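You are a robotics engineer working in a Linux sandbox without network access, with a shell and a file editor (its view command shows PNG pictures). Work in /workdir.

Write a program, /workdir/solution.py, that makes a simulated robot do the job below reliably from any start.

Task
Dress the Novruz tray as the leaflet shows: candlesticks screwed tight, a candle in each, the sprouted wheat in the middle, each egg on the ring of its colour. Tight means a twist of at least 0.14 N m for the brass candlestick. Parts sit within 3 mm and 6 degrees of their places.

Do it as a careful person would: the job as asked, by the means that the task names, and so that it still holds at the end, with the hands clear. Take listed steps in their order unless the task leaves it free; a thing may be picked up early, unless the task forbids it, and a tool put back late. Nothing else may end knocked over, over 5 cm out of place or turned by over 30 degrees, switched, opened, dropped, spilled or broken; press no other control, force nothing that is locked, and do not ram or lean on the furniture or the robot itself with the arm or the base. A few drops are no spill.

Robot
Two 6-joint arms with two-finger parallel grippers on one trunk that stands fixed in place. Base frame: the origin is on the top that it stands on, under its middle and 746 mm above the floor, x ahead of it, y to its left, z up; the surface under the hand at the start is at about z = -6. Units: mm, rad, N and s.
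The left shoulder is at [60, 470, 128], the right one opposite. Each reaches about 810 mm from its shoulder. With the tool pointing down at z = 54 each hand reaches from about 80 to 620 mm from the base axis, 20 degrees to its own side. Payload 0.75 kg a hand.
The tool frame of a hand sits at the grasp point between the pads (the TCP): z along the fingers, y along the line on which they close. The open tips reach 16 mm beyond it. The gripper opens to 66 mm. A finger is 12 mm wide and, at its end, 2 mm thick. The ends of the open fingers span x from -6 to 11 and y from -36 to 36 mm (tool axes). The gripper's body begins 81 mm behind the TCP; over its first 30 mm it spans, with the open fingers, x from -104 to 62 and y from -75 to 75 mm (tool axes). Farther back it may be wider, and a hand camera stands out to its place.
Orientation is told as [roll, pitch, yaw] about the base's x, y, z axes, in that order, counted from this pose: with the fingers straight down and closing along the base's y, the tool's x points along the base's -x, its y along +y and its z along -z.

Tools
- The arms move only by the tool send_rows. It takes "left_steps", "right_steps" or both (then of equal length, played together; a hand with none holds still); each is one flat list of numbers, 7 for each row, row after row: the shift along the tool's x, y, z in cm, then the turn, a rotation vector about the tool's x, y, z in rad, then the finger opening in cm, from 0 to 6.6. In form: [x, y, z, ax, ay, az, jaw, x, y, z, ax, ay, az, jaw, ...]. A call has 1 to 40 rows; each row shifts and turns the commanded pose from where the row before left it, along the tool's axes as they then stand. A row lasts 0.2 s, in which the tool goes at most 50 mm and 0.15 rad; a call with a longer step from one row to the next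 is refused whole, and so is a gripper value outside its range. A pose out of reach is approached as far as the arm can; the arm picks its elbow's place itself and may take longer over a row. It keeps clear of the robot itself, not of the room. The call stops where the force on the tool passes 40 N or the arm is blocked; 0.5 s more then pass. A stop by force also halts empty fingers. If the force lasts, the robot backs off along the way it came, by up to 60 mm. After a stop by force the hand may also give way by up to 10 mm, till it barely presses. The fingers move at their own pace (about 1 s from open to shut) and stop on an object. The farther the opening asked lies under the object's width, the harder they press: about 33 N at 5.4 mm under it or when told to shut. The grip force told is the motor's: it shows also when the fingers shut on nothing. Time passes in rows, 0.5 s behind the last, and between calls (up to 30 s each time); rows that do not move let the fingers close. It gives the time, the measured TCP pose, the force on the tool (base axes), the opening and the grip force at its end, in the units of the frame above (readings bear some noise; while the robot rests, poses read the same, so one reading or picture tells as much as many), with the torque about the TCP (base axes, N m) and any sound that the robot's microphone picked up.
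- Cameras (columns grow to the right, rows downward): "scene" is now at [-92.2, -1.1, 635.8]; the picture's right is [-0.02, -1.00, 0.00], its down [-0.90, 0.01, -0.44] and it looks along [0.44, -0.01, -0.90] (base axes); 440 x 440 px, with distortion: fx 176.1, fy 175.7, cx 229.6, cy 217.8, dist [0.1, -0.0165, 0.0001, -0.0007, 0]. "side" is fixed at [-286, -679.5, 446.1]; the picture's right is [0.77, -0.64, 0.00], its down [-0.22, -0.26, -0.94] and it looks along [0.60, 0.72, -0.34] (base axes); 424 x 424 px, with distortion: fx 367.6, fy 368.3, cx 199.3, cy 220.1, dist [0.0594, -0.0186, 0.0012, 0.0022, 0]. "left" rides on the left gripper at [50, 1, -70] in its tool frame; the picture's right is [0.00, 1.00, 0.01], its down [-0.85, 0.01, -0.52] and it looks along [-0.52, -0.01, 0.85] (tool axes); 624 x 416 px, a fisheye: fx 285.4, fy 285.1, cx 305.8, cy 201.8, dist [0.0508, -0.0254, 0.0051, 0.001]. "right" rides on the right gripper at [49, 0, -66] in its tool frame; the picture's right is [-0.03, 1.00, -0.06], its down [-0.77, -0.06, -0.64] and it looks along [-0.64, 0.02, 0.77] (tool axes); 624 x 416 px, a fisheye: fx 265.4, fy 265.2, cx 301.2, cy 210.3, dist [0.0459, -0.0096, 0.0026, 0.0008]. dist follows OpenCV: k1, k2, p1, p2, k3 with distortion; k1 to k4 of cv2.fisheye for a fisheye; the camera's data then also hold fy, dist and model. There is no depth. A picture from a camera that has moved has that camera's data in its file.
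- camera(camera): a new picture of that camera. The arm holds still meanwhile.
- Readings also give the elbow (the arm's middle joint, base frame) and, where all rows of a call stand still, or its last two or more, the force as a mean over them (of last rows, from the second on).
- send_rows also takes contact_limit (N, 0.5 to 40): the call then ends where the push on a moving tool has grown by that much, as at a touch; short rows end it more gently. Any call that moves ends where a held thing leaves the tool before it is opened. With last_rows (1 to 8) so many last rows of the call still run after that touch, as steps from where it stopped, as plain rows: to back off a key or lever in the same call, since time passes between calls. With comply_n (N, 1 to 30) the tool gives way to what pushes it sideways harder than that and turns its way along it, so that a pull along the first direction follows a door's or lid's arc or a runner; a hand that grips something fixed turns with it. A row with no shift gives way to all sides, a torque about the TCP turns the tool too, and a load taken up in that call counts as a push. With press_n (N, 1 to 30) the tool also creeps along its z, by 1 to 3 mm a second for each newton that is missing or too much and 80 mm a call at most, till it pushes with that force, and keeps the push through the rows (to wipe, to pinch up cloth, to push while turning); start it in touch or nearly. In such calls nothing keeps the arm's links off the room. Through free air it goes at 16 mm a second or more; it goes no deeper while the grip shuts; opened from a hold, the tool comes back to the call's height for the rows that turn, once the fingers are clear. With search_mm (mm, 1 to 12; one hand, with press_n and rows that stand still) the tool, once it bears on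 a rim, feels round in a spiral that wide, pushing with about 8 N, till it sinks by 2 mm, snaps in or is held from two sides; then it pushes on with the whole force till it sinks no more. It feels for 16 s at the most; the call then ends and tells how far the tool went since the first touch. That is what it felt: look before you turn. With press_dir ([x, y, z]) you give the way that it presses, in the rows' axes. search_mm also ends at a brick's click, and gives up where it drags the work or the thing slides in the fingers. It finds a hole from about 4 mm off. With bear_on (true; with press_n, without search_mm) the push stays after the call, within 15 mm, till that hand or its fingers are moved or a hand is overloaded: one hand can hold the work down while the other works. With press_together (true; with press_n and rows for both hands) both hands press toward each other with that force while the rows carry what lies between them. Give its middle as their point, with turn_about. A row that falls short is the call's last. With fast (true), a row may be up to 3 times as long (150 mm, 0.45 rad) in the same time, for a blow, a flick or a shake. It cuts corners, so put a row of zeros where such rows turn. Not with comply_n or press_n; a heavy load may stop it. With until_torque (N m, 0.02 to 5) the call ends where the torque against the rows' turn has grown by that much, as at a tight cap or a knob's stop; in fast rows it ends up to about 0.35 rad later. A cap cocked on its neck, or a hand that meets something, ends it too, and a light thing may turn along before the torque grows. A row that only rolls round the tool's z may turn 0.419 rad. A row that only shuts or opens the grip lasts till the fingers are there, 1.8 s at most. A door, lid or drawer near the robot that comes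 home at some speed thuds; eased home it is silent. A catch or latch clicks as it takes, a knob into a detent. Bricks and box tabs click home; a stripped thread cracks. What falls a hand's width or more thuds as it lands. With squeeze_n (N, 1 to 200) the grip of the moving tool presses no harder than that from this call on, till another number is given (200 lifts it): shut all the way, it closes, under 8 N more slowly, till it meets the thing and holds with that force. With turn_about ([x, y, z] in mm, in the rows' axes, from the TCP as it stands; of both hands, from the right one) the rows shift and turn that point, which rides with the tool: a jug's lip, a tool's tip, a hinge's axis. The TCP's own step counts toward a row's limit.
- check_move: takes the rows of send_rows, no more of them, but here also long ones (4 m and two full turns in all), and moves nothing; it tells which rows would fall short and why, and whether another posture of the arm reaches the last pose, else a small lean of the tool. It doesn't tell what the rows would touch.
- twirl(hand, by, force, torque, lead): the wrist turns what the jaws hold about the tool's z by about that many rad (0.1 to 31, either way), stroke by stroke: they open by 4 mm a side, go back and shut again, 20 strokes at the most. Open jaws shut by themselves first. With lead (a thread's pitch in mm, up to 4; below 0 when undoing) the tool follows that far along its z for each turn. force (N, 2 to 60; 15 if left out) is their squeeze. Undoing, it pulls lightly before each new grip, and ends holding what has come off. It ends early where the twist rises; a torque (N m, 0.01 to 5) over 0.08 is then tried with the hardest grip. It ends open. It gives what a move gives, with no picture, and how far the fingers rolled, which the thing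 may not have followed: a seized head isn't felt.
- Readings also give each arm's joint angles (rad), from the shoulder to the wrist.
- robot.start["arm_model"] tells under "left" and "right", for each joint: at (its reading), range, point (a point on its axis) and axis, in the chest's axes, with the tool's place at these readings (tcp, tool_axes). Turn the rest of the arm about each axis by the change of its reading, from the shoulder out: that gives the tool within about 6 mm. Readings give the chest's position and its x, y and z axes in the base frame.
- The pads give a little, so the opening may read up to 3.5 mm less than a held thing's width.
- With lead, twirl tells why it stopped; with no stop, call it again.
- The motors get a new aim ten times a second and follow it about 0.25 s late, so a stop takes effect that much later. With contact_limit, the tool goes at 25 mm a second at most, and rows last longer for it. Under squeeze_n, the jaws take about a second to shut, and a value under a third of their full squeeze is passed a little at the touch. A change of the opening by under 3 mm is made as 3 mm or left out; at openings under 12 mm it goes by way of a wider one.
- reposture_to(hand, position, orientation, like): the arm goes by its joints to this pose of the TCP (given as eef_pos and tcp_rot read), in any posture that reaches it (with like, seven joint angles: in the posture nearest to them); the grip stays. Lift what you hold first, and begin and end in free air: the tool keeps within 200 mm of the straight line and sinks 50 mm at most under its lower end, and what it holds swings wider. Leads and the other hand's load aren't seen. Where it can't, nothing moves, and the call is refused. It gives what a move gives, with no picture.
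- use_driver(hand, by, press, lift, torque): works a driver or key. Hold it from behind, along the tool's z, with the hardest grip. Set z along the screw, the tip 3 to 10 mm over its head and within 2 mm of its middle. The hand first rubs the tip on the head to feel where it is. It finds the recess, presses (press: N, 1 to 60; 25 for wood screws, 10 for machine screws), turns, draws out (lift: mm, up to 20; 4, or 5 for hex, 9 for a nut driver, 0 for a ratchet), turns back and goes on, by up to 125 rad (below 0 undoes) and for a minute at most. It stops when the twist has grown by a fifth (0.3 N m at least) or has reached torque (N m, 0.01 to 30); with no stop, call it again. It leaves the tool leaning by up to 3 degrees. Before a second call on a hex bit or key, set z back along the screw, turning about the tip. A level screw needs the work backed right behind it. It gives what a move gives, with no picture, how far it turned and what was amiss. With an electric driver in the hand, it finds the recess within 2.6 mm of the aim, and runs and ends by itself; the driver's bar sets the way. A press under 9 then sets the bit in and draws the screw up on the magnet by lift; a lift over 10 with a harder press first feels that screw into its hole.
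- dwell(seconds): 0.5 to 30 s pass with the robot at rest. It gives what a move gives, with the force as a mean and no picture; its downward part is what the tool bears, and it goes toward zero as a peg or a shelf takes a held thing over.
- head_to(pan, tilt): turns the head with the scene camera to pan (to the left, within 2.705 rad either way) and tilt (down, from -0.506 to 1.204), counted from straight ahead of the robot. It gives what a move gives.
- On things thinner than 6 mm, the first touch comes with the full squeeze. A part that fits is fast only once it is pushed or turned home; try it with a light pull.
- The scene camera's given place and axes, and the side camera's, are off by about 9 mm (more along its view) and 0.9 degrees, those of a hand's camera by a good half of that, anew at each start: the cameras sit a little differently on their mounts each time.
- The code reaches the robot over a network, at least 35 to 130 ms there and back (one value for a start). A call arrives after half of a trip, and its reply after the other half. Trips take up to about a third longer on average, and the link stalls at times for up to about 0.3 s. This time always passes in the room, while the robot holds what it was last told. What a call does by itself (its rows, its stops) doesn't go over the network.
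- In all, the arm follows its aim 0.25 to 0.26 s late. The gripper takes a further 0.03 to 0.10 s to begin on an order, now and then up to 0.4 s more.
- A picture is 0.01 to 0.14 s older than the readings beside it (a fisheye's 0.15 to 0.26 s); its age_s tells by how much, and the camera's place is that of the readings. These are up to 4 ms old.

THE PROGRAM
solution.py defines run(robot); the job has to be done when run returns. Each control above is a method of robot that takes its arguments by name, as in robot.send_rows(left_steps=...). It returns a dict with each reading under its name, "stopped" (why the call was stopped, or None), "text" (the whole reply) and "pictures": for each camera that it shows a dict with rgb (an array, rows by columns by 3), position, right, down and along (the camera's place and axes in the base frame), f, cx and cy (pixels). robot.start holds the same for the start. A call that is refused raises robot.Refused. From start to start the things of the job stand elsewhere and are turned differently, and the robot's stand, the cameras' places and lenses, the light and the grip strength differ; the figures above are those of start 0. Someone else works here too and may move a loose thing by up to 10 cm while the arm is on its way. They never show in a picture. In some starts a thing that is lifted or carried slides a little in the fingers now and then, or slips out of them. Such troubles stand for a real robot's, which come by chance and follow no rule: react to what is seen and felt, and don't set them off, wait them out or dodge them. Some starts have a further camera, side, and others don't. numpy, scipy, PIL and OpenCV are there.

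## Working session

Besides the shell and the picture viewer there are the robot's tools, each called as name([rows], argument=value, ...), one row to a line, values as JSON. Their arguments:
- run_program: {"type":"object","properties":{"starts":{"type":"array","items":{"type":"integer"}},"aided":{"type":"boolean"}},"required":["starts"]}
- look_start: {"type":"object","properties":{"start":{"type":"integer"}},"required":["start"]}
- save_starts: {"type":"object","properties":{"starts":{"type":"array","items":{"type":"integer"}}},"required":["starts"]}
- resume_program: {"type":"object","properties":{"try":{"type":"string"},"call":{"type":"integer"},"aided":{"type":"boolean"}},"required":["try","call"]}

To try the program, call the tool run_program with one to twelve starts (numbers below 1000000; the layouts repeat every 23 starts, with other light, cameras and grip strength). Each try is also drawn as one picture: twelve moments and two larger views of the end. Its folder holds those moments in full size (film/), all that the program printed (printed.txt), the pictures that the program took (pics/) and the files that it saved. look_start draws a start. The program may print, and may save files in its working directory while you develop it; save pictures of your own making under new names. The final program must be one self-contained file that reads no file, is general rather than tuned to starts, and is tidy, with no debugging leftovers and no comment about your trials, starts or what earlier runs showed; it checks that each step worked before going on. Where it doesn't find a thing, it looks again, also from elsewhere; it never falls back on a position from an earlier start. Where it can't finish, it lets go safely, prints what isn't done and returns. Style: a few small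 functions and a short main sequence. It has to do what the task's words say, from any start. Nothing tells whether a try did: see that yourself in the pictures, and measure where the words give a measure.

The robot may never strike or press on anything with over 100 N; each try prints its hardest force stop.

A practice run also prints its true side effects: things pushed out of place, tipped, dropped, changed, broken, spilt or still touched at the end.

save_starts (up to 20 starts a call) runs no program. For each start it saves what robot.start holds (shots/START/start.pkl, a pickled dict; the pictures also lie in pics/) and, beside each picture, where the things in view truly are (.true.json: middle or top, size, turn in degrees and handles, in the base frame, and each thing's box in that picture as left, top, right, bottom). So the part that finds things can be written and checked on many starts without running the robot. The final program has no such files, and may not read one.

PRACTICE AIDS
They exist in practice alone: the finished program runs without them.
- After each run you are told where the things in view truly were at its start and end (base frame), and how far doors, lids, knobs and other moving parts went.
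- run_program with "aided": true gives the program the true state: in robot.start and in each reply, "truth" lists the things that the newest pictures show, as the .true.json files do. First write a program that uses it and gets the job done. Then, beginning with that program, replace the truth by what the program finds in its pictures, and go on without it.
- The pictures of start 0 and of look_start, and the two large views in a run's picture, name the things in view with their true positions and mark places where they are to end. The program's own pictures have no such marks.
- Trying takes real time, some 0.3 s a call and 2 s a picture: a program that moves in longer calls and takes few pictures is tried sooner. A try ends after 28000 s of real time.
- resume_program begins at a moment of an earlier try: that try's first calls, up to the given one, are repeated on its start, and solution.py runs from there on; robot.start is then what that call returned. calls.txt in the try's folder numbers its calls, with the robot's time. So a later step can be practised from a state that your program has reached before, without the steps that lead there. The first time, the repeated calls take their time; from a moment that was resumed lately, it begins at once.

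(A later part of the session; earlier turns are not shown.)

```bash
cd /workdir; cat src/10_geometry.py src/20_shapes.py src/30_views.py
```

```text
import collections
import contextlib
import copy
import functools
import itertools
import operator

import cv2
import numpy as np
from numpy.linalg import inv
from scipy import ndimage
from scipy.optimize import least_squares
from scipy.spatial import cKDTree
from scipy.spatial.transform import Rotation

# ---------------------------------------------------------------- geometry

X, Y, Z = np.eye(3)
DOWN = np.diag([-1.0, 1.0, -1.0])
FIRST, SECOND = operator.itemgetter(0), operator.itemgetter(1)


class Setback(Exception):
    """A step did not work out; the caller looks again and retries."""


def norm(v):
    return np.linalg.norm(v, axis=-1)


def unit(v):
    return v / (norm(v)[..., None] + 1e-12)


def angle(a, b):
    return np.arctan2(norm(np.cross(a, b)), np.sum(a * b, -1))


def level(heading):
    return np.stack([np.cos(heading), np.sin(heading), 0 * heading], -1)


def around(count):
    return np.arange(count) * 2 * np.pi / count


def rot(vector):
    return Rotation.from_rotvec(vector).as_matrix()


def rotvec(R):
    return Rotation.from_matrix(R).as_rotvec()


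def swing(a, b):
    """The smallest rotation that takes direction a to direction b."""
    return rot(unit(np.cross(a, b) + 1e-9 * X) * angle(a, b)[..., None])


def pose(R, p):
    p = np.asarray(p, float)
    T = np.zeros(np.broadcast_shapes(R.shape[:-2], p.shape[:-1]) + (4, 4))
    T[..., :3, :3], T[..., :3, 3], T[..., 3, 3] = R, p, 1
    return T


def shift(v):
    return pose(np.eye(3), v)


def nudge(x):
    """The pose of a rotation vector in degrees and a shift."""
    return pose(rot(np.radians(x[:3])), x[3:6])


def apply(T, points):
    return points @ np.swapaxes(T[..., :3, :3], -1, -2) + (T[..., None, :3, 3] if T.ndim > 2 else T[:3, 3])


def grid(*axes):
    return np.stack(np.meshgrid(*axes, indexing="ij"), -1).reshape(-1, len(axes)).astype(float)


def blend(at, marks, values):
    return np.stack([np.interp(at, marks, column) for column in np.transpose(values)], -1)


def size(T):
    return norm(T[:3, 0])


def rigid(T):
    return pose(T[:3, :3] / size(T), T[:3, 3])


def tilt(T, other=np.eye(4)):
    return np.degrees(angle(T[:3, 2], other[:3, 2]))


def apart(T, other):
    return norm((T - other)[:3, 3])


# ---------------------------------------------------------------- shapes


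def trace(line, step):
    """Evenly spaced points and tangents along a polyline."""
    line = np.array(line, float)
    run = np.r_[0, np.cumsum(norm(np.diff(line, axis=0)))]
    at = np.arange(step / 2, run[-1], step)
    return blend(at, run, line), unit(np.diff(line, axis=0))[np.searchsorted(run, at) - 1]


def revolve(points, count):
    return (points[:, None, :1] * level(around(count)) + points[:, None, 1:] * Z).reshape(-1, 3)


def circles(rims, density=1.3):
    return np.vstack([np.zeros((0, 3))] + [revolve(np.array([rim]), int(12 + density * rim[0])) for rim in rims])


class Shape:
    """A body of revolution at nominal size: its (radius, height) profile, sharp rims and painted stripes."""

    def __init__(self, profile, rims=(), at=(0, 0, 0), limbs=(-99, 99), stripes=(), density=1.3):
        self.profile, self.at = np.array(profile, float), np.array(at, float)
        self.radius, self.top = self.profile.max(0)
        self.foot = self.profile[:, 1].min()
        points, tangents = trace(profile, 1.2)
        side = (abs(tangents[:, 0]) < 0.9999) & (points[:, 1] > limbs[0]) & (points[:, 1] < limbs[1])
        self.skin, self.normals = revolve(points[side], 64), revolve(tangents[side, ::-1] * [1, -1], 64)
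        index = np.arange(len(self.skin)).reshape(-1, 64)
        pairs = np.r_[np.c_[index.ravel(), np.roll(index, 1, 1).ravel()], np.c_[index[:-1].ravel(), index[1:].ravel()]]
        self.pairs = pairs[angle(*self.normals[pairs.T]) < 0.3].T
        self.cloud, self.rims, self.stripes = circles(trace(profile, 3)[0]) + at, circles(rims, density), circles(stripes, 7)
        self.section = np.zeros((int((self.top - self.foot + 3) * 5), int((self.radius + 2) * 5)), np.uint8)
        cv2.fillPoly(self.section, [np.int32(np.round((self.profile - [0, self.foot - 1]) * 5))], 1)
        self.section = cv2.erode(self.section, np.ones((5, 5))) > 0

    def hides(self, points, eye, depth):
        """Whether the body lies within depth in front of each point, as seen from eye."""
        ray = points[:, None] + unit(eye - points)[:, None] * np.arange(0.8, depth, 0.9)[:, None]
        row = np.clip((ray[..., 2] - self.foot + 1) * 5 + 0.5, 0, len(self.section) - 1)
        column = np.minimum(np.hypot(ray[..., 0], ray[..., 1]) * 5 + 0.5, self.section.shape[1] - 1)
        return self.section[row.astype(int), column.astype(int)].any(1)

    def edges(self, eye):
        """Points and tangents of the edges that show from eye, and which of them lie on stripes."""
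        eye = eye - self.at
        facing = np.sum((eye - self.skin) * self.normals, 1)
        a, b = self.pairs[:, facing[self.pairs].prod(0) < 0]
        limb = self.skin[a] + (self.skin[b] - self.skin[a]) * (facing[a] / (facing[a] - facing[b]))[:, None]
        stripes = self.stripes[angle(self.stripes * [1, 1, 0.6], eye - self.stripes) < 1.25]
        points = np.vstack([stripes, self.rims, limb])
        tangents = np.vstack([np.cross(Z, stripes), np.cross(Z, self.rims), np.cross(eye - limb, self.normals[a])])
        shown = ~self.hides(points, eye, min(4 * (self.top - self.foot), 50))
        return points[shown] + self.at, unit(tangents[shown]), np.flatnonzero(shown) < len(stripes)


class Panel:
    """A flat rectangle, given by a corner and its two sides."""

    def __init__(self, corner, first, second, shows=True):
        corners = corner + np.array([(0, 0), (1, 0), (1, 1), (0, 1), (0, 0)]) @ [first, second]
        self.points, self.tangents = (part[:len(part) * shows] for part in trace(corners, norm(np.array(first)) / 40))
        self.cloud = corner + grid(*[np.linspace(0, 1, int(norm(np.array(side)) / 3)) for side in (first, second)]) @ [first, second]

    def edges(self, eye):
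        return self.points, self.tangents, np.zeros(len(self.points), bool)


class Model:
    """What a thing looks like.

    rests: the ways it rests, as (tilt in degrees, height of its origin). weights: how much lightness, the two
    colour axes and saturation tell of its edges. plain: the height below which it lacks its colour.
    slack: how far off, in mm, its edges can be sought without mixing them up.
    """

    def __init__(self, parts, rests=(), weights=(0.7, 1, 1, 0), plain=-999, slack=0):
        self.parts, self.rests, self.weights, self.slack = parts, rests, weights, slack
        self.cloud = np.vstack([part.cloud for part in parts])
        self.coloured = self.cloud[self.cloud[:, 2] > plain]
        self.heart = self.coloured.mean(0)

    def edges(self, eye):
        return map(np.concatenate, zip(*[part.edges(eye) for part in self.parts]))


def tube(inner, outer, foot, top, at, rims=()):
    profile = [(inner, foot), (outer, foot), (outer, top), (inner, top), (inner, foot)]
    return Shape(profile, [*profile[2:4], *rims], at, (0, 0))


def egg_profile():
    t = np.linspace(np.pi, 0, 41)
    radius = np.sin(t) * (1 - 0.1 * np.cos(t))
    return np.c_[22 * radius / radius.max(), 28 * np.cos(t)]


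TRAY_FLOOR, TRAY_RADIUS, STUD_SEAT, STUD_TOP, RING_TOP, EGG_SEAT = 8.2, 135.0, 11.0, 19.5, 20.0, 19.2
THREAD, TIGHT = 4.0, 0.14
RINGS = {"green": (50, 75, 0), "blue": (-50, 75, 0), "red": (-50, -75, 0), "yellow": (50, -75, 0)}
STUDS = [(96, 0, 0), (-96, 0, 0)]
FLANGE = [(16.7, 8.6), (21.8, 8.6), (21.8, RING_TOP), (16.7, RING_TOP), (16.7, 8.6)]
STUD = [(0, STUD_SEAT), (2.8, STUD_SEAT), (2.8, STUD_TOP), (0, STUD_TOP)]
TRAY_OUTLINE = Model([Shape(FLANGE, [(28.9, 8.6)], at, (0, 0)) for at in RINGS.values()]
                     + [Shape(STUD, [(14.8, STUD_SEAT)], at, (0, 0)) for at in STUDS], (), (0.35, 1, 1, 0))
TRAY = Model([tube(16.7, 21.8, 8.6, RING_TOP, at, [(28.9, 8.6), (21.8, 8.6), (16.7, 9)]) for at in RINGS.values()]
             + [Shape(STUD, [(14.8, STUD_SEAT), STUD[2]], at, (0, 0)) for at in STUDS]
             + [tube(26.3, 29.9, TRAY_FLOOR, 17.7, (0, 0, 0)),
                Shape([(0, 0), (120, 0), (TRAY_RADIUS, 17), (120, TRAY_FLOOR), (0, TRAY_FLOOR)], limbs=(0, 0))])
NESTS = grid([-40, 40], [-40, 40], [0])
HOLDERS = [(-55, 60, 0), (5, 60, 0)]
STAND = Model([Panel((-85, -85, 0), 170 * X, 170 * Y)] + [tube(16.7, 23, 0, 12, at) for at in NESTS], [(0, 8)])
BOARD = Model([Panel((-95, -95, 0), 190 * X, 190 * Y)] + [tube(11.5, 19, 0, 26, at) for at in HOLDERS], [(0, 8)])
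LEAFLET = Model([Panel((0, -210, 0), 420 * Y, (-141, 0, -265)), Panel((0, -210, 0), 420 * Y, (52, 0, -265), False)], [(0, 265)])
EGG = Model([Shape(egg_profile(), stripes=[(21.9, -7.3), (21.4, 4.9)])], [(92, 25), (45, 39), (0, 39)], (0.2, 1, 1, 0.3))
BRASS = np.array([(0, -27.5), (15.8, -27.5), (15.8, -23.6), (6.4, -15.3), (9.3, -9.6), (6.7, -4.7), (13.8, 1.7), (20.9, 2.3),
                  (20.9, 4.4), (14.1, 4.4), (14.1, 25.2), (15.05, 27.4), (11.15, 27.4), (10.2, 26.3), (10.2, 6.3), (0, 6.3)])
STICK = Model([Shape(BRASS, BRASS[[1, 2, 7, 8, 11, 12, 13, 14]])],
              [(81, 19), (65, 19), (96, 19), (0, 32), (180, 32)], (0.5, 0.3, 0.3, 1))
RIBBON = [(21.7, 10.2), (21.4, 20.3)]
WHEAT = [(0, -50), (25, -50), (25.1, -38.7), (27.8, -31), (28.2, -28.6), (27.6, -8.5), (22.4, -8.5), *RIBBON, (27, 52), (0, 52)]
POT = Model([Shape(WHEAT, [(25, -50), (26.8, -8.5), *RIBBON], limbs=(-50, -8.5), density=3)],
            [(90, 28), (0, 56)], (0.55, 0.6, 0.6, 0), plain=-8, slack=8)
CANDLE = Model([Shape([(0, -62.8), (7.5, -62.8), (9.7, -60), (9.7, 25), (9.6, 38), (8.1, 56.3), (1.7, 65.7), (0, 65.7)],
                      [(9.7, -60)], limbs=(-60, 99))], [(0, 71), (90, 14)], (0.2, 1, 1, 0.3))


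# ---------------------------------------------------------------- pictures

# Hue, its tolerance and the least saturation.
HUES = {"red": (359, 16, 0.2), "yellow": (47, 14, 0.4), "green": (125, 48, 0.15), "blue": (230, 28, 0.25),
        "brass": (35, 11, 0.48), "grass": (110, 45, 0.15)}
# How far a fit may turn (degrees) and shift a model.
LOOSE, UPRIGHT, FLAT = (10, 10, 0.001, 5, 5, 5), (0.02, 0.02, 0.001, 5, 5, 3), (0.001, 0.001, 3, 10, 10, 0.02)
SNUG, SLIGHT = (0.5, 0.5, 0.001, 2, 2, 2), (0.05, 0.05, 0.1, 0.7, 0.7, 0.5)


def sample(image, uv):
    if not uv.size:
        return np.zeros(uv.shape[:2] + image.shape[2:])
    uv = np.float32(uv)
    return cv2.remap(image, uv[..., 0], uv[..., 1], cv2.INTER_LINEAR)


def hsv(rgb):
    return cv2.split(cv2.cvtColor(np.float32(rgb) / 255, cv2.COLOR_RGB2HSV))


class View:
    """A picture with its lens and the pose of its camera."""

    def __init__(self, picture):
        self.lens, self.rgb = picture, cv2.GaussianBlur(np.uint8(picture["rgb"]), (0, 0), 0.6)
        axes = np.array([picture[name] for name in ("right", "down", "along")]).T
        self.pose = pose(Rotation.from_matrix(axes).as_matrix(), picture["position"])
        lab = cv2.GaussianBlur(cv2.cvtColor(np.float32(picture["rgb"]) / 255, cv2.COLOR_RGB2Lab), (0, 0), 0.6)
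        _, s, v = hsv(self.rgb)
        self.channels = np.dstack([lab, 100 * s * v / (v + 0.03)])
        row, column = np.indices(v.shape) - (np.reshape(v.shape, (2, 1, 1)) - 1) / 2
        self.clear = np.float32(np.minimum(row.max() - abs(row), column.max() - np.hypot(column, row * self.fisheye)) - 1)

    @property
    def fisheye(self):
        return self.lens["model"] == "fisheye"

    def project(self, points, camera=None):
        x, y, z = np.moveaxis(apply(inv(self.pose if camera is None else camera), points), -1, 0)
        k = self.lens["dist"]
        if self.fisheye:
            r = np.hypot(x, y) + 1e-9
            t = np.arctan2(r, z)
            gain = t * np.polyval([*k[3::-1], 1], np.minimum(t * t, 2)) / r
            u, v = x * gain, y * gain
        else:
            x, y = x / np.maximum(z, 1), y / np.maximum(z, 1)
            r = np.minimum(x * x + y * y, 4)
            gain = np.polyval([k[4], k[1], k[0], 1], r)
            u = x * gain + 2 * k[2] * x * y + k[3] * (r + 2 * x * x)
            v = y * gain + 2 * k[3] * x * y + k[2] * (r + 2 * y * y)
        return np.stack([self.lens["f"] * u + self.lens["cx"], self.lens["fy"] * v + self.lens["cy"]], -1)

    def tint(self, colour, uv):
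        """How much the picture has the named colour at these pixels, from 0 to 1."""
        hue, width, pale = HUES[colour]
        h, s, v = hsv(sample(self.rgb, uv))
        off = np.square(((h - hue + 540) % 360 - 180) / width)
        return np.exp(-np.minimum(off * off, 30)) * np.clip((s - pale) / 0.25, 0, 1) * np.clip((v * s - 0.04) / 0.04, 0, 1)

    def without(self, clouds):
        """The same view, blind where the clouds of points stand in it."""
        view, shown = copy.copy(self), np.uint8(self.clear > 0)
        for cloud in clouds:
            ahead = cloud[angle(cloud - self.pose[:3, 3], self.pose[:3, 2]) < 1.4]
            if len(ahead):
                cv2.fillConvexPoly(shown, cv2.convexHull(np.int32(self.project(ahead))), 0)
        view.clear = cv2.distanceTransform(shown, cv2.DIST_L2, 3)
        return view

    def match(self, model, T, reach, slip=0):
        """Pair the edge points of a model at T with the picture's edges up to reach pixels away."""
        points, tangents, striped = model.edges(apply(inv(T), self.pose[:3, 3]))
        uv = self.project(apply(T, points))
        along = unit(self.project(apply(T, points + 0.1 * tangents)) - uv)
        uv, across = uv + slip, along[:, ::-1] * [1, -1]
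        steps = np.arange(-reach - 2.5, reach + 2.6, 0.5)
        line = uv[:, None] + steps[:, None] * across[:, None]
        colours = sum(sample(self.channels, line + side * along[:, None]) for side in (-1.2, 0, 1.2)) / 3
        white = colours[..., 0] - norm(colours[..., 1:])
        strength = np.where(striped[:, None], white[:, 3:-3] - (white[:, 6:] + white[:, :-6]) / 2,
                            norm((colours[:, 4:-2] - colours[:, 2:-4]) * model.weights))
        before, here, after, steps = strength[:, :-2], strength[:, 1:-1], strength[:, 2:], steps[4:-4]
        peak = (here >= before) & (here > after) & (here > np.maximum(2, 0.3 * here.max(1, keepdims=True)))
        merit = np.sqrt(peak * abs(here)) * np.exp(-0.75 * (steps / reach) ** 2)
        offsets = steps + 0.25 * (before - after) / np.minimum(before - 2 * here + after, -1e-6)
        offset = np.take_along_axis(offsets, merit.argmax(1)[:, None], 1)
        shown = sample(self.clear, uv[None])[0] > reach + 1.5
        keep = shown & peak.any(1)
        return Match(self, points[keep], (uv + offset * across)[keep], across[keep], shown.sum(), len(shown))


class Match:
    """Model points with the picture edges they belong to."""

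    def __init__(self, view, points, targets, across, shown, total):
        self.view, self.points, self.targets, self.across = view, points, targets, across
        self.shown, self.total = shown, total

    def misses(self, T, camera=None):
        return np.sum((self.view.project(apply(T, self.points), camera) - self.targets) * self.across, 1)


def solve(misses, x, spread, noise, rounds, trust=0.1):
    """Robust Gauss-Newton steps on pixel misses, with x expected within spread of zero."""
    for _ in range(rounds):
        miss = misses(x)
        slope = np.array([misses(x + step) - miss for step in np.diag(spread) * 1e-3]).T * 1e3
        step = np.zeros(len(x))
        for _ in range(3):
            weighted = slope.T * (trust / (noise ** 2 + (miss + slope @ step) ** 2))
            step = -np.linalg.solve(weighted @ slope + np.eye(len(x)), weighted @ miss + x / spread)
        x = x + step * spread
    return x


def fit(model, T, views, reaches, spread, least=1):
    """Move a model from T onto the edges in the views; gives its pose and its support.

    The support is the share found of the edge points that should show, or of least points if that is more.
    Each of several views may be shifted by a pixel or two, since its camera's pose is not exact.
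    """
    spread = np.r_[spread, [0.12 if len(views) > 1 else 0.001] * 2 * len(views)]
    x = np.zeros(len(spread))
    for reach in reaches:
        matches = [view.match(model, T @ nudge(x), reach, slip) for view, slip in zip(views, x[6:].reshape(-1, 2))]

        def misses(x):
            moved = T @ nudge(x)
            return np.concatenate([m.misses(moved) + m.across @ slip for m, slip in zip(matches, x[6:].reshape(-1, 2))])

        x = solve(misses, x, spread, reach / 5, 1, 1.0)
    expected = max(sum(match.shown for match in matches), min(0.5 * matches[0].total, 100), least)
    return T @ nudge(x), np.sum(abs(misses(x)) < 0.8) / expected


def overhead(views, xs, ys, z, measure):
    """Maps of the level plane at height z: what measure(view, pixels) gives, averaged over the views."""
    total, weight = 0, 0.03
    points = grid(xs, ys, [z]).reshape(len(xs), len(ys), 3)
    for view in views:
        uv, steep = view.project(points), unit(view.pose[:3, 3] - points)[..., 2].clip(0)
        share = (sample(view.clear, uv) > 3) * steep ** (4 if len(views) > 1 else 0)
        total, weight = total + share * np.array(measure(view, uv)), weight + share
    return np.float32(total / weight)


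def evidence(colour, view, uv):
    """Edges, by their doubled direction, and a colour."""
    shades = sample(view.channels, uv) * np.float32([0.5, 0.7, 0.7, 0.7])
    slope = cv2.Sobel(shades, -1, 0, 1) + 1j * cv2.Sobel(shades, -1, 1, 0)
    edge = np.sum(slope ** 2, -1) / (np.sum(abs(slope) ** 2, -1) + 300)
    return edge.real, edge.imag, view.tint(colour, uv) if colour else 0 * edge.real


def covered(view, uv):
    """How unlike the bare, grey table the picture is at these pixels, from 0 to 1."""
    rgb = sample(view.rgb, uv)
    _, s, v = hsv(rgb)
    shades = np.log(rgb + 8.0)
    shades -= np.median(shades[(s < 0.3) & (v > 0.25)], 0)
    light = shades.mean(-1)
    return np.clip(norm(shades - light[..., None]) / 0.2 + (-0.3 - light).clip(0) / 0.6 - 0.3, 0, 1)


def broad(image, radius):
    """What is left of a map without the patches that are smaller than radius, in cells."""
    return cv2.morphologyEx(image, cv2.MORPH_OPEN, cv2.getStructuringElement(cv2.MORPH_ELLIPSE, (int(radius) * 2 + 1,) * 2))


def stencil(model, R, cell):
    """What a model turned by R should look like in the evidence maps."""
    points, tangents, striped = model.edges(inv(R) @ (400 * Z))
    points, tangents = points @ R.T, unit(tangents @ R.T)
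    near = abs(points[:, 2]) < 25
    half = int(abs(R[:2] @ model.cloud.T).max() / cell) + 6
    edge, body = np.zeros((2 * half + 1,) * 2, complex), np.zeros((2 * half + 1,) * 2, bool)
    np.add.at(edge, tuple(np.int32(points[near, :2].T / cell + half + 0.5)), -(tangents[near] @ [1, 1j, 0]) ** 2)
    body[tuple(np.int32(R[:2] @ model.coloured.T / cell + half + 0.5))] = True
    edge, body = ndimage.gaussian_filter(edge, 0.8) / max(near.sum(), 1), ndimage.binary_closing(body, iterations=2)
    beside = ndimage.binary_dilation(body, iterations=5) & ~ndimage.binary_dilation(body, iterations=2)
    return np.float32([edge.real, edge.imag, body / body.sum() - 0.7 * beside / beside.sum()])


def spot(model, colour, views, floor, extent, headings, cell):
    """Likely poses of a model that rests within extent of the origin of floor, whose scale it takes; best first."""
    xs, ys = (np.arange(m - e, m + e, cell) for m, e in zip(floor[:2, 3], extent))
    found, maps = [], {}
    for lean, height in model.rests:
        z = floor[2, 3] + size(floor) * height
        if z not in maps:
            maps[z] = overhead(views, xs, ys, z, functools.partial(evidence, colour))
            maps[z][2] -= broad(maps[z][2], 38 / cell)
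        for heading in headings[:None if lean % 180 or len(model.parts) > 1 else 1]:
            R = size(floor) * rot(heading * Z) @ rot(np.radians(lean) * Y)
            scores = [cv2.filter2D(m, -1, k, borderType=cv2.BORDER_CONSTANT) for m, k in zip(maps[z], stencil(model, R, cell))]
            score = sum(scores) * (np.clip(scores[2] / 0.15, 0, 1) if colour else 1)
            peaks = (score == cv2.dilate(score, np.ones((9, 9)))) & (score > max(0.3 * score.max(), 0.02))
            found += [(score[i, j], pose(R, [xs[i], ys[j], z])) for i, j in np.argwhere(peaks)]
    return [T for _, T in sorted(found, key=FIRST, reverse=True)]


def distinct(model, found, places, turns):
    """The best few turns at each of the best few places among poses that are sorted best first."""
    groups = []
    for T in found:
        group = next((group for group in groups if norm(apply(group[0] - T, model.heart)[:2]) < 26), [])
        if not group and len(groups) < places:
            groups.append(group)
        if len(group) < turns and all(norm((T - other)[:3, 1:3].T).sum() > 0.6 for other in group):
            group.append(T)
    return groups


def best_views(views, point, count):
    """The views that show a point best: near, from above and clear of the fingers."""
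    def worth(view):
        ray = view.pose[:3, 3] - point
        return min(sample(view.clear, view.project(point)[None, None]).item(), 25) * ray[2] / norm(ray) ** 2

    return sorted(views, key=worth, reverse=True)[:count]


def tinted(model, colour, T, views):
    """How much of a model at T has its colour in the views."""
    points = apply(T, 0.7 * model.coloured[::7])
    shown = [sample(view.clear, view.project(points)[None]) > 2 for view in views]
    tints = [view.tint(colour, view.project(points)[None]) for view in views]
    return np.sum(np.multiply(shown, tints)) / (np.sum(shown) + 1)


def polish(model, T, views):
    """Fit a model closely, also from leaning poses, lest it stays on the wrong rim or stripe."""
    widest = max(11, model.slack * views[0].lens["f"] / apart(T, views[0].pose))
    reaches = [reach for reach in (30, 22, 16, 11, 8, 6, 4, 3, 2, 2) if reach <= widest]
    least = 1 + 0.9 * sum(view.match(model, T, reaches[-1]).shown for view in views)
    T, support = fit(model, T, views, reaches, SNUG, least)
    while support < 0.85:
        leaning = [T @ nudge([*lean, 0, 0, 0]) for lean in (0 * Z, *13 * level(around(5)), *26 * level(around(7)))]
        other, better = max((fit(model, guess, views, reaches, LOOSE, least) for guess in leaning), key=SECOND)
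        if better < support + 0.06:
            break
        T, support = other, better
    return T, support


def spot_tray(view, middle, extent, scales=np.arange(0.85, 1.16, 0.05)):
    """A rough pose of the tray, scale included, from the pattern of its coloured rings."""
    xs, ys = (np.arange(m - extent, m + extent, 3.0) for m in middle[:2])
    r = norm(grid(*[np.arange(-42, 43, 3)] * 2)).reshape(29, 29)
    ring, beside = (r > 16) & (r < 28), (r < 11) | ((r > 33) & (r < 42))
    kernel = ring / ring.sum() - beside / beside.sum()
    uv = view.project(grid(xs, ys, [middle[2] + 14])).reshape(len(xs), len(ys), 2)
    maps = [cv2.filter2D(view.tint(colour, uv), -1, kernel) for colour in RINGS]
    best = (-1, None)
    for scale, heading in itertools.product(scales, around(120)):
        R = scale * rot(heading * Z)
        score = sum(np.roll(m, -np.int32(np.round((R @ at)[:2] / 3)), (0, 1)) for m, at in zip(maps, RINGS.values()))
        i, j = np.unravel_index(score.argmax(), score.shape)
        if score[i, j] > best[0]:
            best = (score[i, j], pose(R, [xs[i], ys[j], middle[2]]))
    return best[1]


def fit_tray(views, T, spread=(5, 5, 5, 20, 20, 20)):
    T, _ = fit(TRAY_OUTLINE, T, views, (10, 8, 6, 4), spread)
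    return fit(TRAY, T, views, (4, 3, 2, 1.5), spread)
```

```bash
cd /workdir; cat src/40_arm.py src/45_moving.py src/50_calib.py
```

```text
# ---------------------------------------------------------------- arms

UPPER_ARM, FOREARM, HAND = 305.94, 300.0, 199.7
GAZE = np.array([-0.55, 0, 0.835])  # from a hand's camera to its pads
JOINT_LOW = np.array([-2.9, -0.9, 0.36, -2.0, 0.3, -2.9])
JOINT_HIGH = np.array([2.9, 1.36, 2.75, 2.0, 2.1, 2.9])
# How far the joint zeros, the arm's stand and the camera's mount may be off.
ERROR_SPREAD = np.r_[np.radians([1.5, 1, 1.2, 3, 2, 1.5]), [0.5, 0.5, 0.01, 3, 3, 0.3], [0.3, 0.3, 0.3, 4, 4, 4]]


def forward(shoulder, q):
    """Tool poses for joint angles (waist, upper arm, elbow, forearm roll, wrist pitch, wrist roll)."""
    upper = Rotation.from_euler("ZY", q[..., :2])
    fore = upper * Rotation.from_rotvec(q[..., 2:3] * Y)
    tool = fore * Rotation.from_euler("ZYZ", q[..., 3:])
    return pose(tool.as_matrix(), shoulder + UPPER_ARM * upper.apply(Z) + FOREARM * fore.apply(Z) + HAND * tool.apply(Z))


def inverse(shoulder, T, bend=0.0):
    """Joint angles for tool poses; where one is out of reach, the elbow's angle is bend."""
    x, y, z = np.moveaxis(T[..., :3, 3] - HAND * T[..., :3, 2] - shoulder, -1, 0)
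    cosine = (x * x + y * y + z * z - UPPER_ARM ** 2 - FOREARM ** 2) / (2 * UPPER_ARM * FOREARM)
    elbow = np.arccos(np.clip(cosine, -1, np.cos(bend)))
    waist = np.arctan2(y, x)
    upper = np.arctan2(np.hypot(x, y), z) - np.arctan2(FOREARM * np.sin(elbow), UPPER_ARM + FOREARM * np.cos(elbow))
    M = Rotation.from_euler("ZY", np.stack([waist, upper + elbow], -1)).inv().as_matrix() @ T[..., :3, :3]
    return np.stack([waist, upper, elbow, np.arctan2(M[..., 1, 2], M[..., 0, 2]),
                     np.arccos(np.clip(M[..., 2, 2], -1, 1)), np.arctan2(M[..., 2, 1], -M[..., 2, 0])], -1)


def in_range(q, beyond=0.0):
    return np.all((q > JOINT_LOW - beyond) & (q < JOINT_HIGH + beyond), -1)


def finger_points(gap):
    """Points on either finger, in the tool frame."""
    sections = [(-22, 24, 33), (-26, 33, 33), (-21, 25, 29), (-8, 14, 10), (-2, 8.5, 2)]
    heights = [16, 12, 7, 1, -6, -15, -26, -38, -50, -65]
    finger = np.vstack([grid([low, (low + high) / 2, high], gap / 2 + np.linspace(0, thick, 2 + int(thick / 20)), [z])
                        for z, (low, high, thick) in zip(heights, blend(heights, [-81, -50, -38, 0, 16], sections))])
    return finger, finger * [1, -1, 1]


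@functools.lru_cache(40)
def hand_points(gap):
    """Points on the whole hand, in the tool frame."""
    rail = grid(np.linspace(-30, 30, 6), np.linspace(-75, 75, 13), [-81, -107])
    spine = trace([(-35, 0, -90), (-92, 0, -90), (-113, 0, -99), (-124, 0, -122), (-92, 0, -153)], 12)[0]
    bracket = np.vstack([spine + y * Y for y in np.linspace(-23, 23, 5)])
    wrist = revolve(grid([42], np.linspace(-230, -125, 7)), 16)
    return np.vstack([*finger_points(gap), rail, bracket, grid([38, 50, 62], [-8, 8], [-70, -93]), wrist])


def lead(q, way):
    """How far the aim of the soft, sticky joints has to run ahead of q while they move that way."""
    far = (UPPER_ARM * np.sin(q[..., 1:2]) + FOREARM * np.sin(q[..., 1:2] + q[..., 2:3]) - 250) / 290
    sag = [0, -8, -7, 1, -1, 0] + far * [0, -14.5, 0, 0, 0, 0]
    friction = [5.3, 5, 4.3, 3, 2.7, 2.5] + far.clip(0) * [0, 9.5, 0, 0, 0, 0]
    return (sag + way * friction) / 1000


class Arm:
    """One arm. Joint angles q are as the motors read them; poses are true ones, by way of the calibration."""

    def __init__(self, robot, side):
        self.robot, self.side, self.sign = robot, side, 1 if side == "left" else -1
        self.shoulder = np.add(robot.start["chest position"], robot.start["arm_model"][side]["point"][1])
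        self.errors = np.zeros(len(ERROR_SPREAD))
        self.read(robot.start)
        self.aim, self.adrift, self.way, self.trim = self.q, True, np.ones(6), np.zeros(6)
        self.jaw, self.held, self.load, self.partner = 66.0, None, np.zeros((0, 3)), None
        self.mount = inv(forward(self.shoulder, self.q)) @ View(robot.start["pictures"][side]).pose

    def read(self, reply):
        R = Rotation.from_euler("xyz", reply[self.side + "_tcp_rot"]).as_matrix() @ DOWN
        self.q = inverse(self.shoulder, pose(R, reply[self.side + "_eef_pos"]))
        self.gap, self.readings = reply[self.side + "_finger_gap"], list(reply[self.side + "_joint angles"])
        return reply

    def base(self):
        foot = self.shoulder * [1, 1, 0]
        return shift(foot) @ nudge(self.errors[6:12]) @ shift(-foot)

    def tool(self, q=None):
        return self.base() @ forward(self.shoulder, (self.q if q is None else q) + self.errors[:6])

    def joints(self, T):
        return inverse(self.shoulder, inv(self.base()) @ T, 0.34 + self.errors[2]) - self.errors[:6]

    def camera(self):
        return self.mount @ nudge(self.errors[12:])

    def outline(self, q, hand):
        """Where points of the hand, and points on the forearm, are for rows of joint angles."""
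        T = self.tool(q)
        along = Rotation.from_euler("ZY", np.c_[q[:, 0], q[:, 1] + q[:, 2]]).as_matrix()
        forearm = apply(pose(along, T[:, :3, 3] - HAND * T[:, :3, 2]), grid([28], [-28, 0, 28], np.arange(-180, 0, 20)))
        return np.concatenate([apply(T, hand), forearm], 1)

    def look(self):
        """A picture by the hand's camera, taken once the arm has come to rest."""
        for _ in range(4):
            view = View(self.robot.camera(camera=self.side)["pictures"][self.side])
            before, self.q = self.q, inverse(self.shoulder, view.pose @ inv(self.mount))
            dbg('creep', (self.q - before) * 1000)
            if abs(self.q - before).max() < 0.003:
                break
        view.arm, view.q, view.pose = self, self.q, self.tool() @ self.camera()
        return view

    def past_fingers(self, view):
        return view.without(apply(self.tool(), finger) for finger in finger_points(self.gap))

    def aimed(self, eye, target, heading, lean):
        """Tool poses that put the camera at eye and show target lean rad off the fingers' direction."""
        R = rot(np.multiply.outer(heading, Z)) @ DOWN
        R = swing(R @ [-np.sin(lean), 0, np.cos(lean)], unit(target - eye)) @ R
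        return pose(R, eye - R @ self.camera()[:3, 3])

    def line(self, q, step):
        """Joint angles along a straight shift of the tool from q, as far as the joints allow."""
        q = self.joints(shift(np.linspace(0, step, 3 + int(norm(step) / 25))) @ self.tool(q))
        return q.clip(JOINT_LOW - 0.04, JOINT_HIGH + 0.04)

    def rows(self, path, pace, rest):
        """Rows for send_rows that ease the arm along a path of joint angles, pace mm a row at most."""
        aims = [self.aim]
        for a, b in zip([self.q, *path], path):
            self.way = np.where(abs(b - a) > 0.0015, np.sign(b - a), self.way)
            q = np.linspace(a, b, 30)
            aims += list(q + lead(q, self.way) + self.trim)
        T = forward(self.shoulder, np.array(aims))
        steps = inv(T[:-1]) @ T[1:]
        run = np.r_[0, np.cumsum(np.maximum(norm(steps[:, :3, 3]) / pace, norm(rotvec(steps[:, :3, :3])) * 330 / pace))]
        speeds = np.array([0.2])
        while speeds.sum() < run[-1]:
            ramp = np.minimum(0.2 + 0.4 * np.arange(len(speeds) + 1), 1)
            speeds = np.minimum(ramp, ramp[::-1])
        T = forward(self.shoulder, blend(np.r_[0, np.cumsum(speeds) / speeds.sum(), [1] * rest] * run[-1], run, aims))
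        steps = inv(T[:-1]) @ T[1:]
        self.aim = aims[-1]
        return np.c_[steps[:, :3, 3] / 10, rotvec(steps[:, :3, :3]), np.full(len(steps), self.jaw / 10)]

    def call(self, control, **arguments):
        """Use one of the robot's controls; gives what stopped it, if anything. A stop resets the aims of both arms."""
        try:
            reply = self.read(control(**arguments))
        except self.robot.Refused as refusal:
            return str(refusal)
        if reply["stopped"]:
            self.partner.aim, self.partner.adrift = self.partner.q, True
        self.partner.read(reply)
        return reply["stopped"] or next((name for name in reply if "out of reach" in name), None)

    def send(self, rows, **options):
        return self.call(self.robot.send_rows, **{self.side + "_steps": np.ravel(rows).tolist()}, **options)

    def follow(self, path, pace=46, rest=0):
        rows = self.rows(path, pace, rest)
        for first in range(0, len(rows), 40):
            trouble = self.send(rows[first:first + 40])
            if trouble:
                self.aim, self.adrift = self.q, True
                raise Setback(trouble)
        dbg('LEAD', self.side, len(rows), *np.round(np.r_[self.q, self.aim - self.q, path[-1] - self.q] * 1000, 1), *self.way)

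    def anchor(self):
        """Make sure of the commanded pose again, after calls that shift it by themselves."""
        T = forward(self.shoulder, self.aim)
        orientation = Rotation.from_matrix(T[:3, :3] @ DOWN).as_euler("xyz")
        self.adrift = self.call(self.robot.reposture_to, hand=self.side, position=T[:3, 3].tolist(),
                                orientation=orientation.tolist(), like=self.readings)
        self.trim *= 0

    def ease(self, *poses, pace=7):
        """Take the tool slowly through poses near by."""
        path = self.joints(np.array(poses))
        short = norm((self.tool(path) - poses)[:, :3, 3]).max()
        if short > 1 or abs(path - self.q).max() > 0.8 or not in_range(path, 0.15).all():
            raise Setback("the pose is out of reach")
        self.follow(path, pace)

    def settle(self, T, point=Z, tolerance=np.inf):
        """Ease the tool to T through free air, correcting till a point that rides with it lies within tolerance."""
        for attempt in range(5):
            self.ease(T)
            lag = self.joints(T) - self.q
            if abs(lag + self.trim).max() > 0.05:
                self.trim *= 0
                raise Setback("something holds the arm up")
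            self.trim = np.clip(self.trim + 0.6 * lag, -0.025, 0.025)
            miss = apply(self.tool(), point) - apply(T, point)
            dbg('settle', miss, (self.q - self.joints(T)) * 1000)
            if norm(miss * [1, 1, 0.4]) < tolerance * (1 + 0.2 * attempt):
                break

    def stay(self):
        """Aim at where the arm is, so that it leans on nothing."""
        self.way = np.zeros(6)
        self.follow([self.q])

    def roll(self, by, torque):
        """Turn the wrist, slowly, till the twist has grown by torque; tells whether it has."""
        stopped = self.send([[0, 0, 0, 0, 0, by / 40, self.jaw / 10]] * 40, until_torque=torque)
        self.aim = self.q if stopped else self.aim + [0, 0, 0, 0, 0, by]
        self.adrift = self.adrift or stopped
        dbg('roll', by, self.q[5], self.gap, REC.last)
        if stopped and "torque" not in stopped:
            raise Setback(stopped)
        return bool(stopped)

    def grip(self, jaw, squeeze=200):
        self.jaw = jaw
        self.send([[0, 0, 0, 0, 0, 0, jaw / 10]] * 3, squeeze_n=squeeze)
        dbg('grip', jaw, self.gap)


# ---------------------------------------------------------------- moving clear of things


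class Relief:
    """A height map of all that stands on the table."""

    CELL, CORNER, CELLS = 2.0, np.array([-200, -760]), (500, 760)
    MARGINS = np.float32([-6, -2, 0, 2, 4, 6, 10, 16, 28])

    def __init__(self, points, floor):
        top = np.full(self.CELLS, floor, np.float32)
        np.maximum.at(top, self.cells(points), points[:, 2])
        self.top = cv2.morphologyEx(top, cv2.MORPH_CLOSE, np.ones((3, 3)))
        layers = []
        for margin in self.MARGINS:
            span = np.arange(-abs(margin), abs(margin) + 1, self.CELL)
            disc = np.uint8(np.hypot(span, span[:, None]) <= abs(margin) + 0.5)
            layers.append((cv2.dilate if margin > 0 else cv2.erode)(self.top, disc))
        self.layers = np.stack(layers, -1)

    def cells(self, points):
        index = np.clip(np.int32((points[..., :2] - self.CORNER) / self.CELL + 0.5), 0, np.subtract(self.CELLS, 1))
        return index[..., 0], index[..., 1]

    def clearance(self, points):
        return np.minimum(np.float32(points[..., 2:]) - self.layers[self.cells(points)], self.MARGINS).max(-1)

    def risk(self, arm, q, opening=None):
        """How near the arm comes to things: 0 with room to spare, 1 at a touch.

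        With an opening, the hand is about to grip or let go, and its fingertips need little room.
        """
        room, hand = (6, hand_points(opening)) if opening else (28, np.vstack([hand_points(arm.gap), arm.load]))
        points = arm.outline(q, hand)
        up = norm(points[0] - apply(arm.tool(q[0]), 16 * Z))
        wanted, doubt = np.minimum(room + 0.16 * up, 28), np.minimum(0.02 * up, 4)
        return ((wanted - np.maximum(self.clearance(points), -12)) / (wanted - doubt)).max(1).clip(0)

    def screened(self, eyes, target):
        """The share of the target's surroundings that is hidden from each eye."""
        ends = target + 15 * level(around(5))[:, None] + 8 * Z
        rays = ends + unit(eyes[:, None, None] - ends) * np.arange(20, 260, 8)[:, None]
        return (rays[..., 2] < self.top[self.cells(rays)]).any(2).mean(1)


# Swerves of waist, upper arm and elbow in the middle of a route.
ARCHES = [(0, 0, 0), (0, -0.3, 0.15), (0, -0.35, 0.5), (0, -0.7, 0.8), (0, 0, -0.3), (0.35, -0.2, 0.1), (-0.35, -0.2, 0.1)]


def routes(arm, goal):
    """Paths of joint angles that go up, across and down, each with its detour."""
    heights = (0, 30, 70, 130, 220)
    ups, downs = ([arm.line(q, height * Z) for height in heights] for q in (arm.q, goal))
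    share = np.linspace(0, 1, 10 + int(abs(goal - arm.q).max() * 14))[:, None]
    for (rise, up), (fall, down), arch in itertools.product(zip(heights, ups), zip(heights, downs), ARCHES):
        across = up[-1] + share * (down[-1] - up[-1]) + np.sin(np.pi * share) * [*arch, 0, 0, 0]
        across = across.clip(JOINT_LOW - 0.04, JOINT_HIGH + 0.04)
        path = np.vstack([up[1:], across[1:-1], down[:0:-1], goal])
        if not rise + fall or abs(np.diff(path, axis=0)).max() < 0.6:
            yield (rise + fall) / 100 + 3 * norm(arch), across, path


def travel(arm, goal, relief, rest=0):
    """Go to joint angles by the shortest route that keeps clear of things."""
    if arm.adrift and relief.risk(arm, arm.q[None])[0] == 0 and arm.tool()[2, 3] > 100:
        arm.anchor()
    best = (None, np.inf)
    for detour, across, path in sorted(routes(arm, goal), key=FIRST):
        if detour < best[1]:
            risk = relief.risk(arm, across)
            best = min(best, (path, detour + 12 * risk.max() ** 2 + 8 * risk.mean()), key=SECOND)
    dbg('travel', best[1])
    arm.trim *= np.exp(-3 * abs(goal - arm.q).max())
    arm.follow(best[0], rest=rest)


def vantage(arm, target, distance, relief, screens, taken, axis):
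    """Joint angles for a clear picture of target, unlike the views already taken and not along an axis."""
    zenith, azimuth, stretch, heading = grid([0.1, 0.3, 0.5, 0.75], around(8), [1, 1.25, 1.6], around(12)).T
    ways = np.sin(zenith)[:, None] * level(azimuth) + np.cos(zenith)[:, None] * Z
    eyes = target + ways * distance * stretch[:, None]
    q = arm.joints(arm.aimed(eyes, target, heading, 0.25))
    cost = 0.5 * abs(q - arm.q).max(1) + 3 * zenith ** 2 + 2 * stretch + 100 * ~in_range(q)
    cost += 8 * np.maximum(abs(ways @ axis) - 0.7, 0) / 0.3
    for view in taken:
        cost += 5 * np.maximum(0.65 - angle(ways, view.pose[:3, 3] - target), 0)
    best = np.argsort(cost)[:400]
    cost = cost[best] + 8 * relief.risk(arm, q[best]) + 4 * screens.screened(eyes[best], target)
    return q[best[cost.argmin()]]


# ---------------------------------------------------------------- calibration

# Camera places: share of the way from shoulder to tray, offset forward, height, turn of the hand.
TRAY_VIEWS = [(0.44, 130, 260, 1.0), (0.84, -60, 320, 0.8), (0.89, -70, 200, 0.8), (0.67, 120, 330, -0.2),
              (0.93, 60, 190, -0.5), (0.97, 100, 200, -1.8), (0.45, 130, 270, -1.9), (0.45, -30, 320, -0.6)]


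def calibrate(arms, sightings, tray):
    """Find the errors of both arms, and the tray's pose and size, from edge matches of the tray."""
    count = len(ERROR_SPREAD)

    def adopt(x):
        arms[0].errors, arms[1].errors = x[:count], x[count:2 * count]
        for match in sightings:
            match.view.pose = match.view.arm.tool(match.view.q) @ match.view.arm.camera()
        return tray @ nudge([0, 0, *x[-5:-1]]) @ np.diag([1 + x[-1]] * 3 + [1])

    def misses(x):
        T = adopt(x)
        return np.concatenate([match.misses(T) for match in sightings])

    x, spread = np.zeros(2 * count + 5), np.r_[ERROR_SPREAD, ERROR_SPREAD, 5, 20, 20, 8, 0.1]
    for noise in (8, 2, 0.5):
        x = solve(misses, x, spread, noise, 2)
    return adopt(x), np.array([np.median(abs(match.misses(adopt(x)))) for match in sightings])


def sight_tray(arm, tray, relief):
    """Picture the tray from all round."""
    middle, sightings = tray[:3, 3], []
    way = (middle - arm.shoulder) * [1, 1, 0]
    for share, ahead, height, turn in TRAY_VIEWS:
        eyes = (arm.shoulder * [1, 1, 0] + unit(way) * share * min(norm(way), 540)
                + np.cross(Z, unit(way)) * arm.sign * ahead + height * Z + np.outer(range(5), [-25, 0, 20]))
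        q = arm.joints(arm.aimed(eyes, middle, np.full(5, np.arctan2(way[1], way[0]) + arm.sign * turn), 0.3))
        for q in q[in_range(q) & (relief.risk(arm, q) == 0)][:1]:
            travel(arm, q, relief, rest=1)
            view = arm.past_fingers(arm.look())
            seen, support = fit_tray([view], spot_tray(view, middle, 200))
            dbg('sight', support)
            if support > 0.5:
                sightings.append(view.match(TRAY, seen, 1.5))
    return sightings
```

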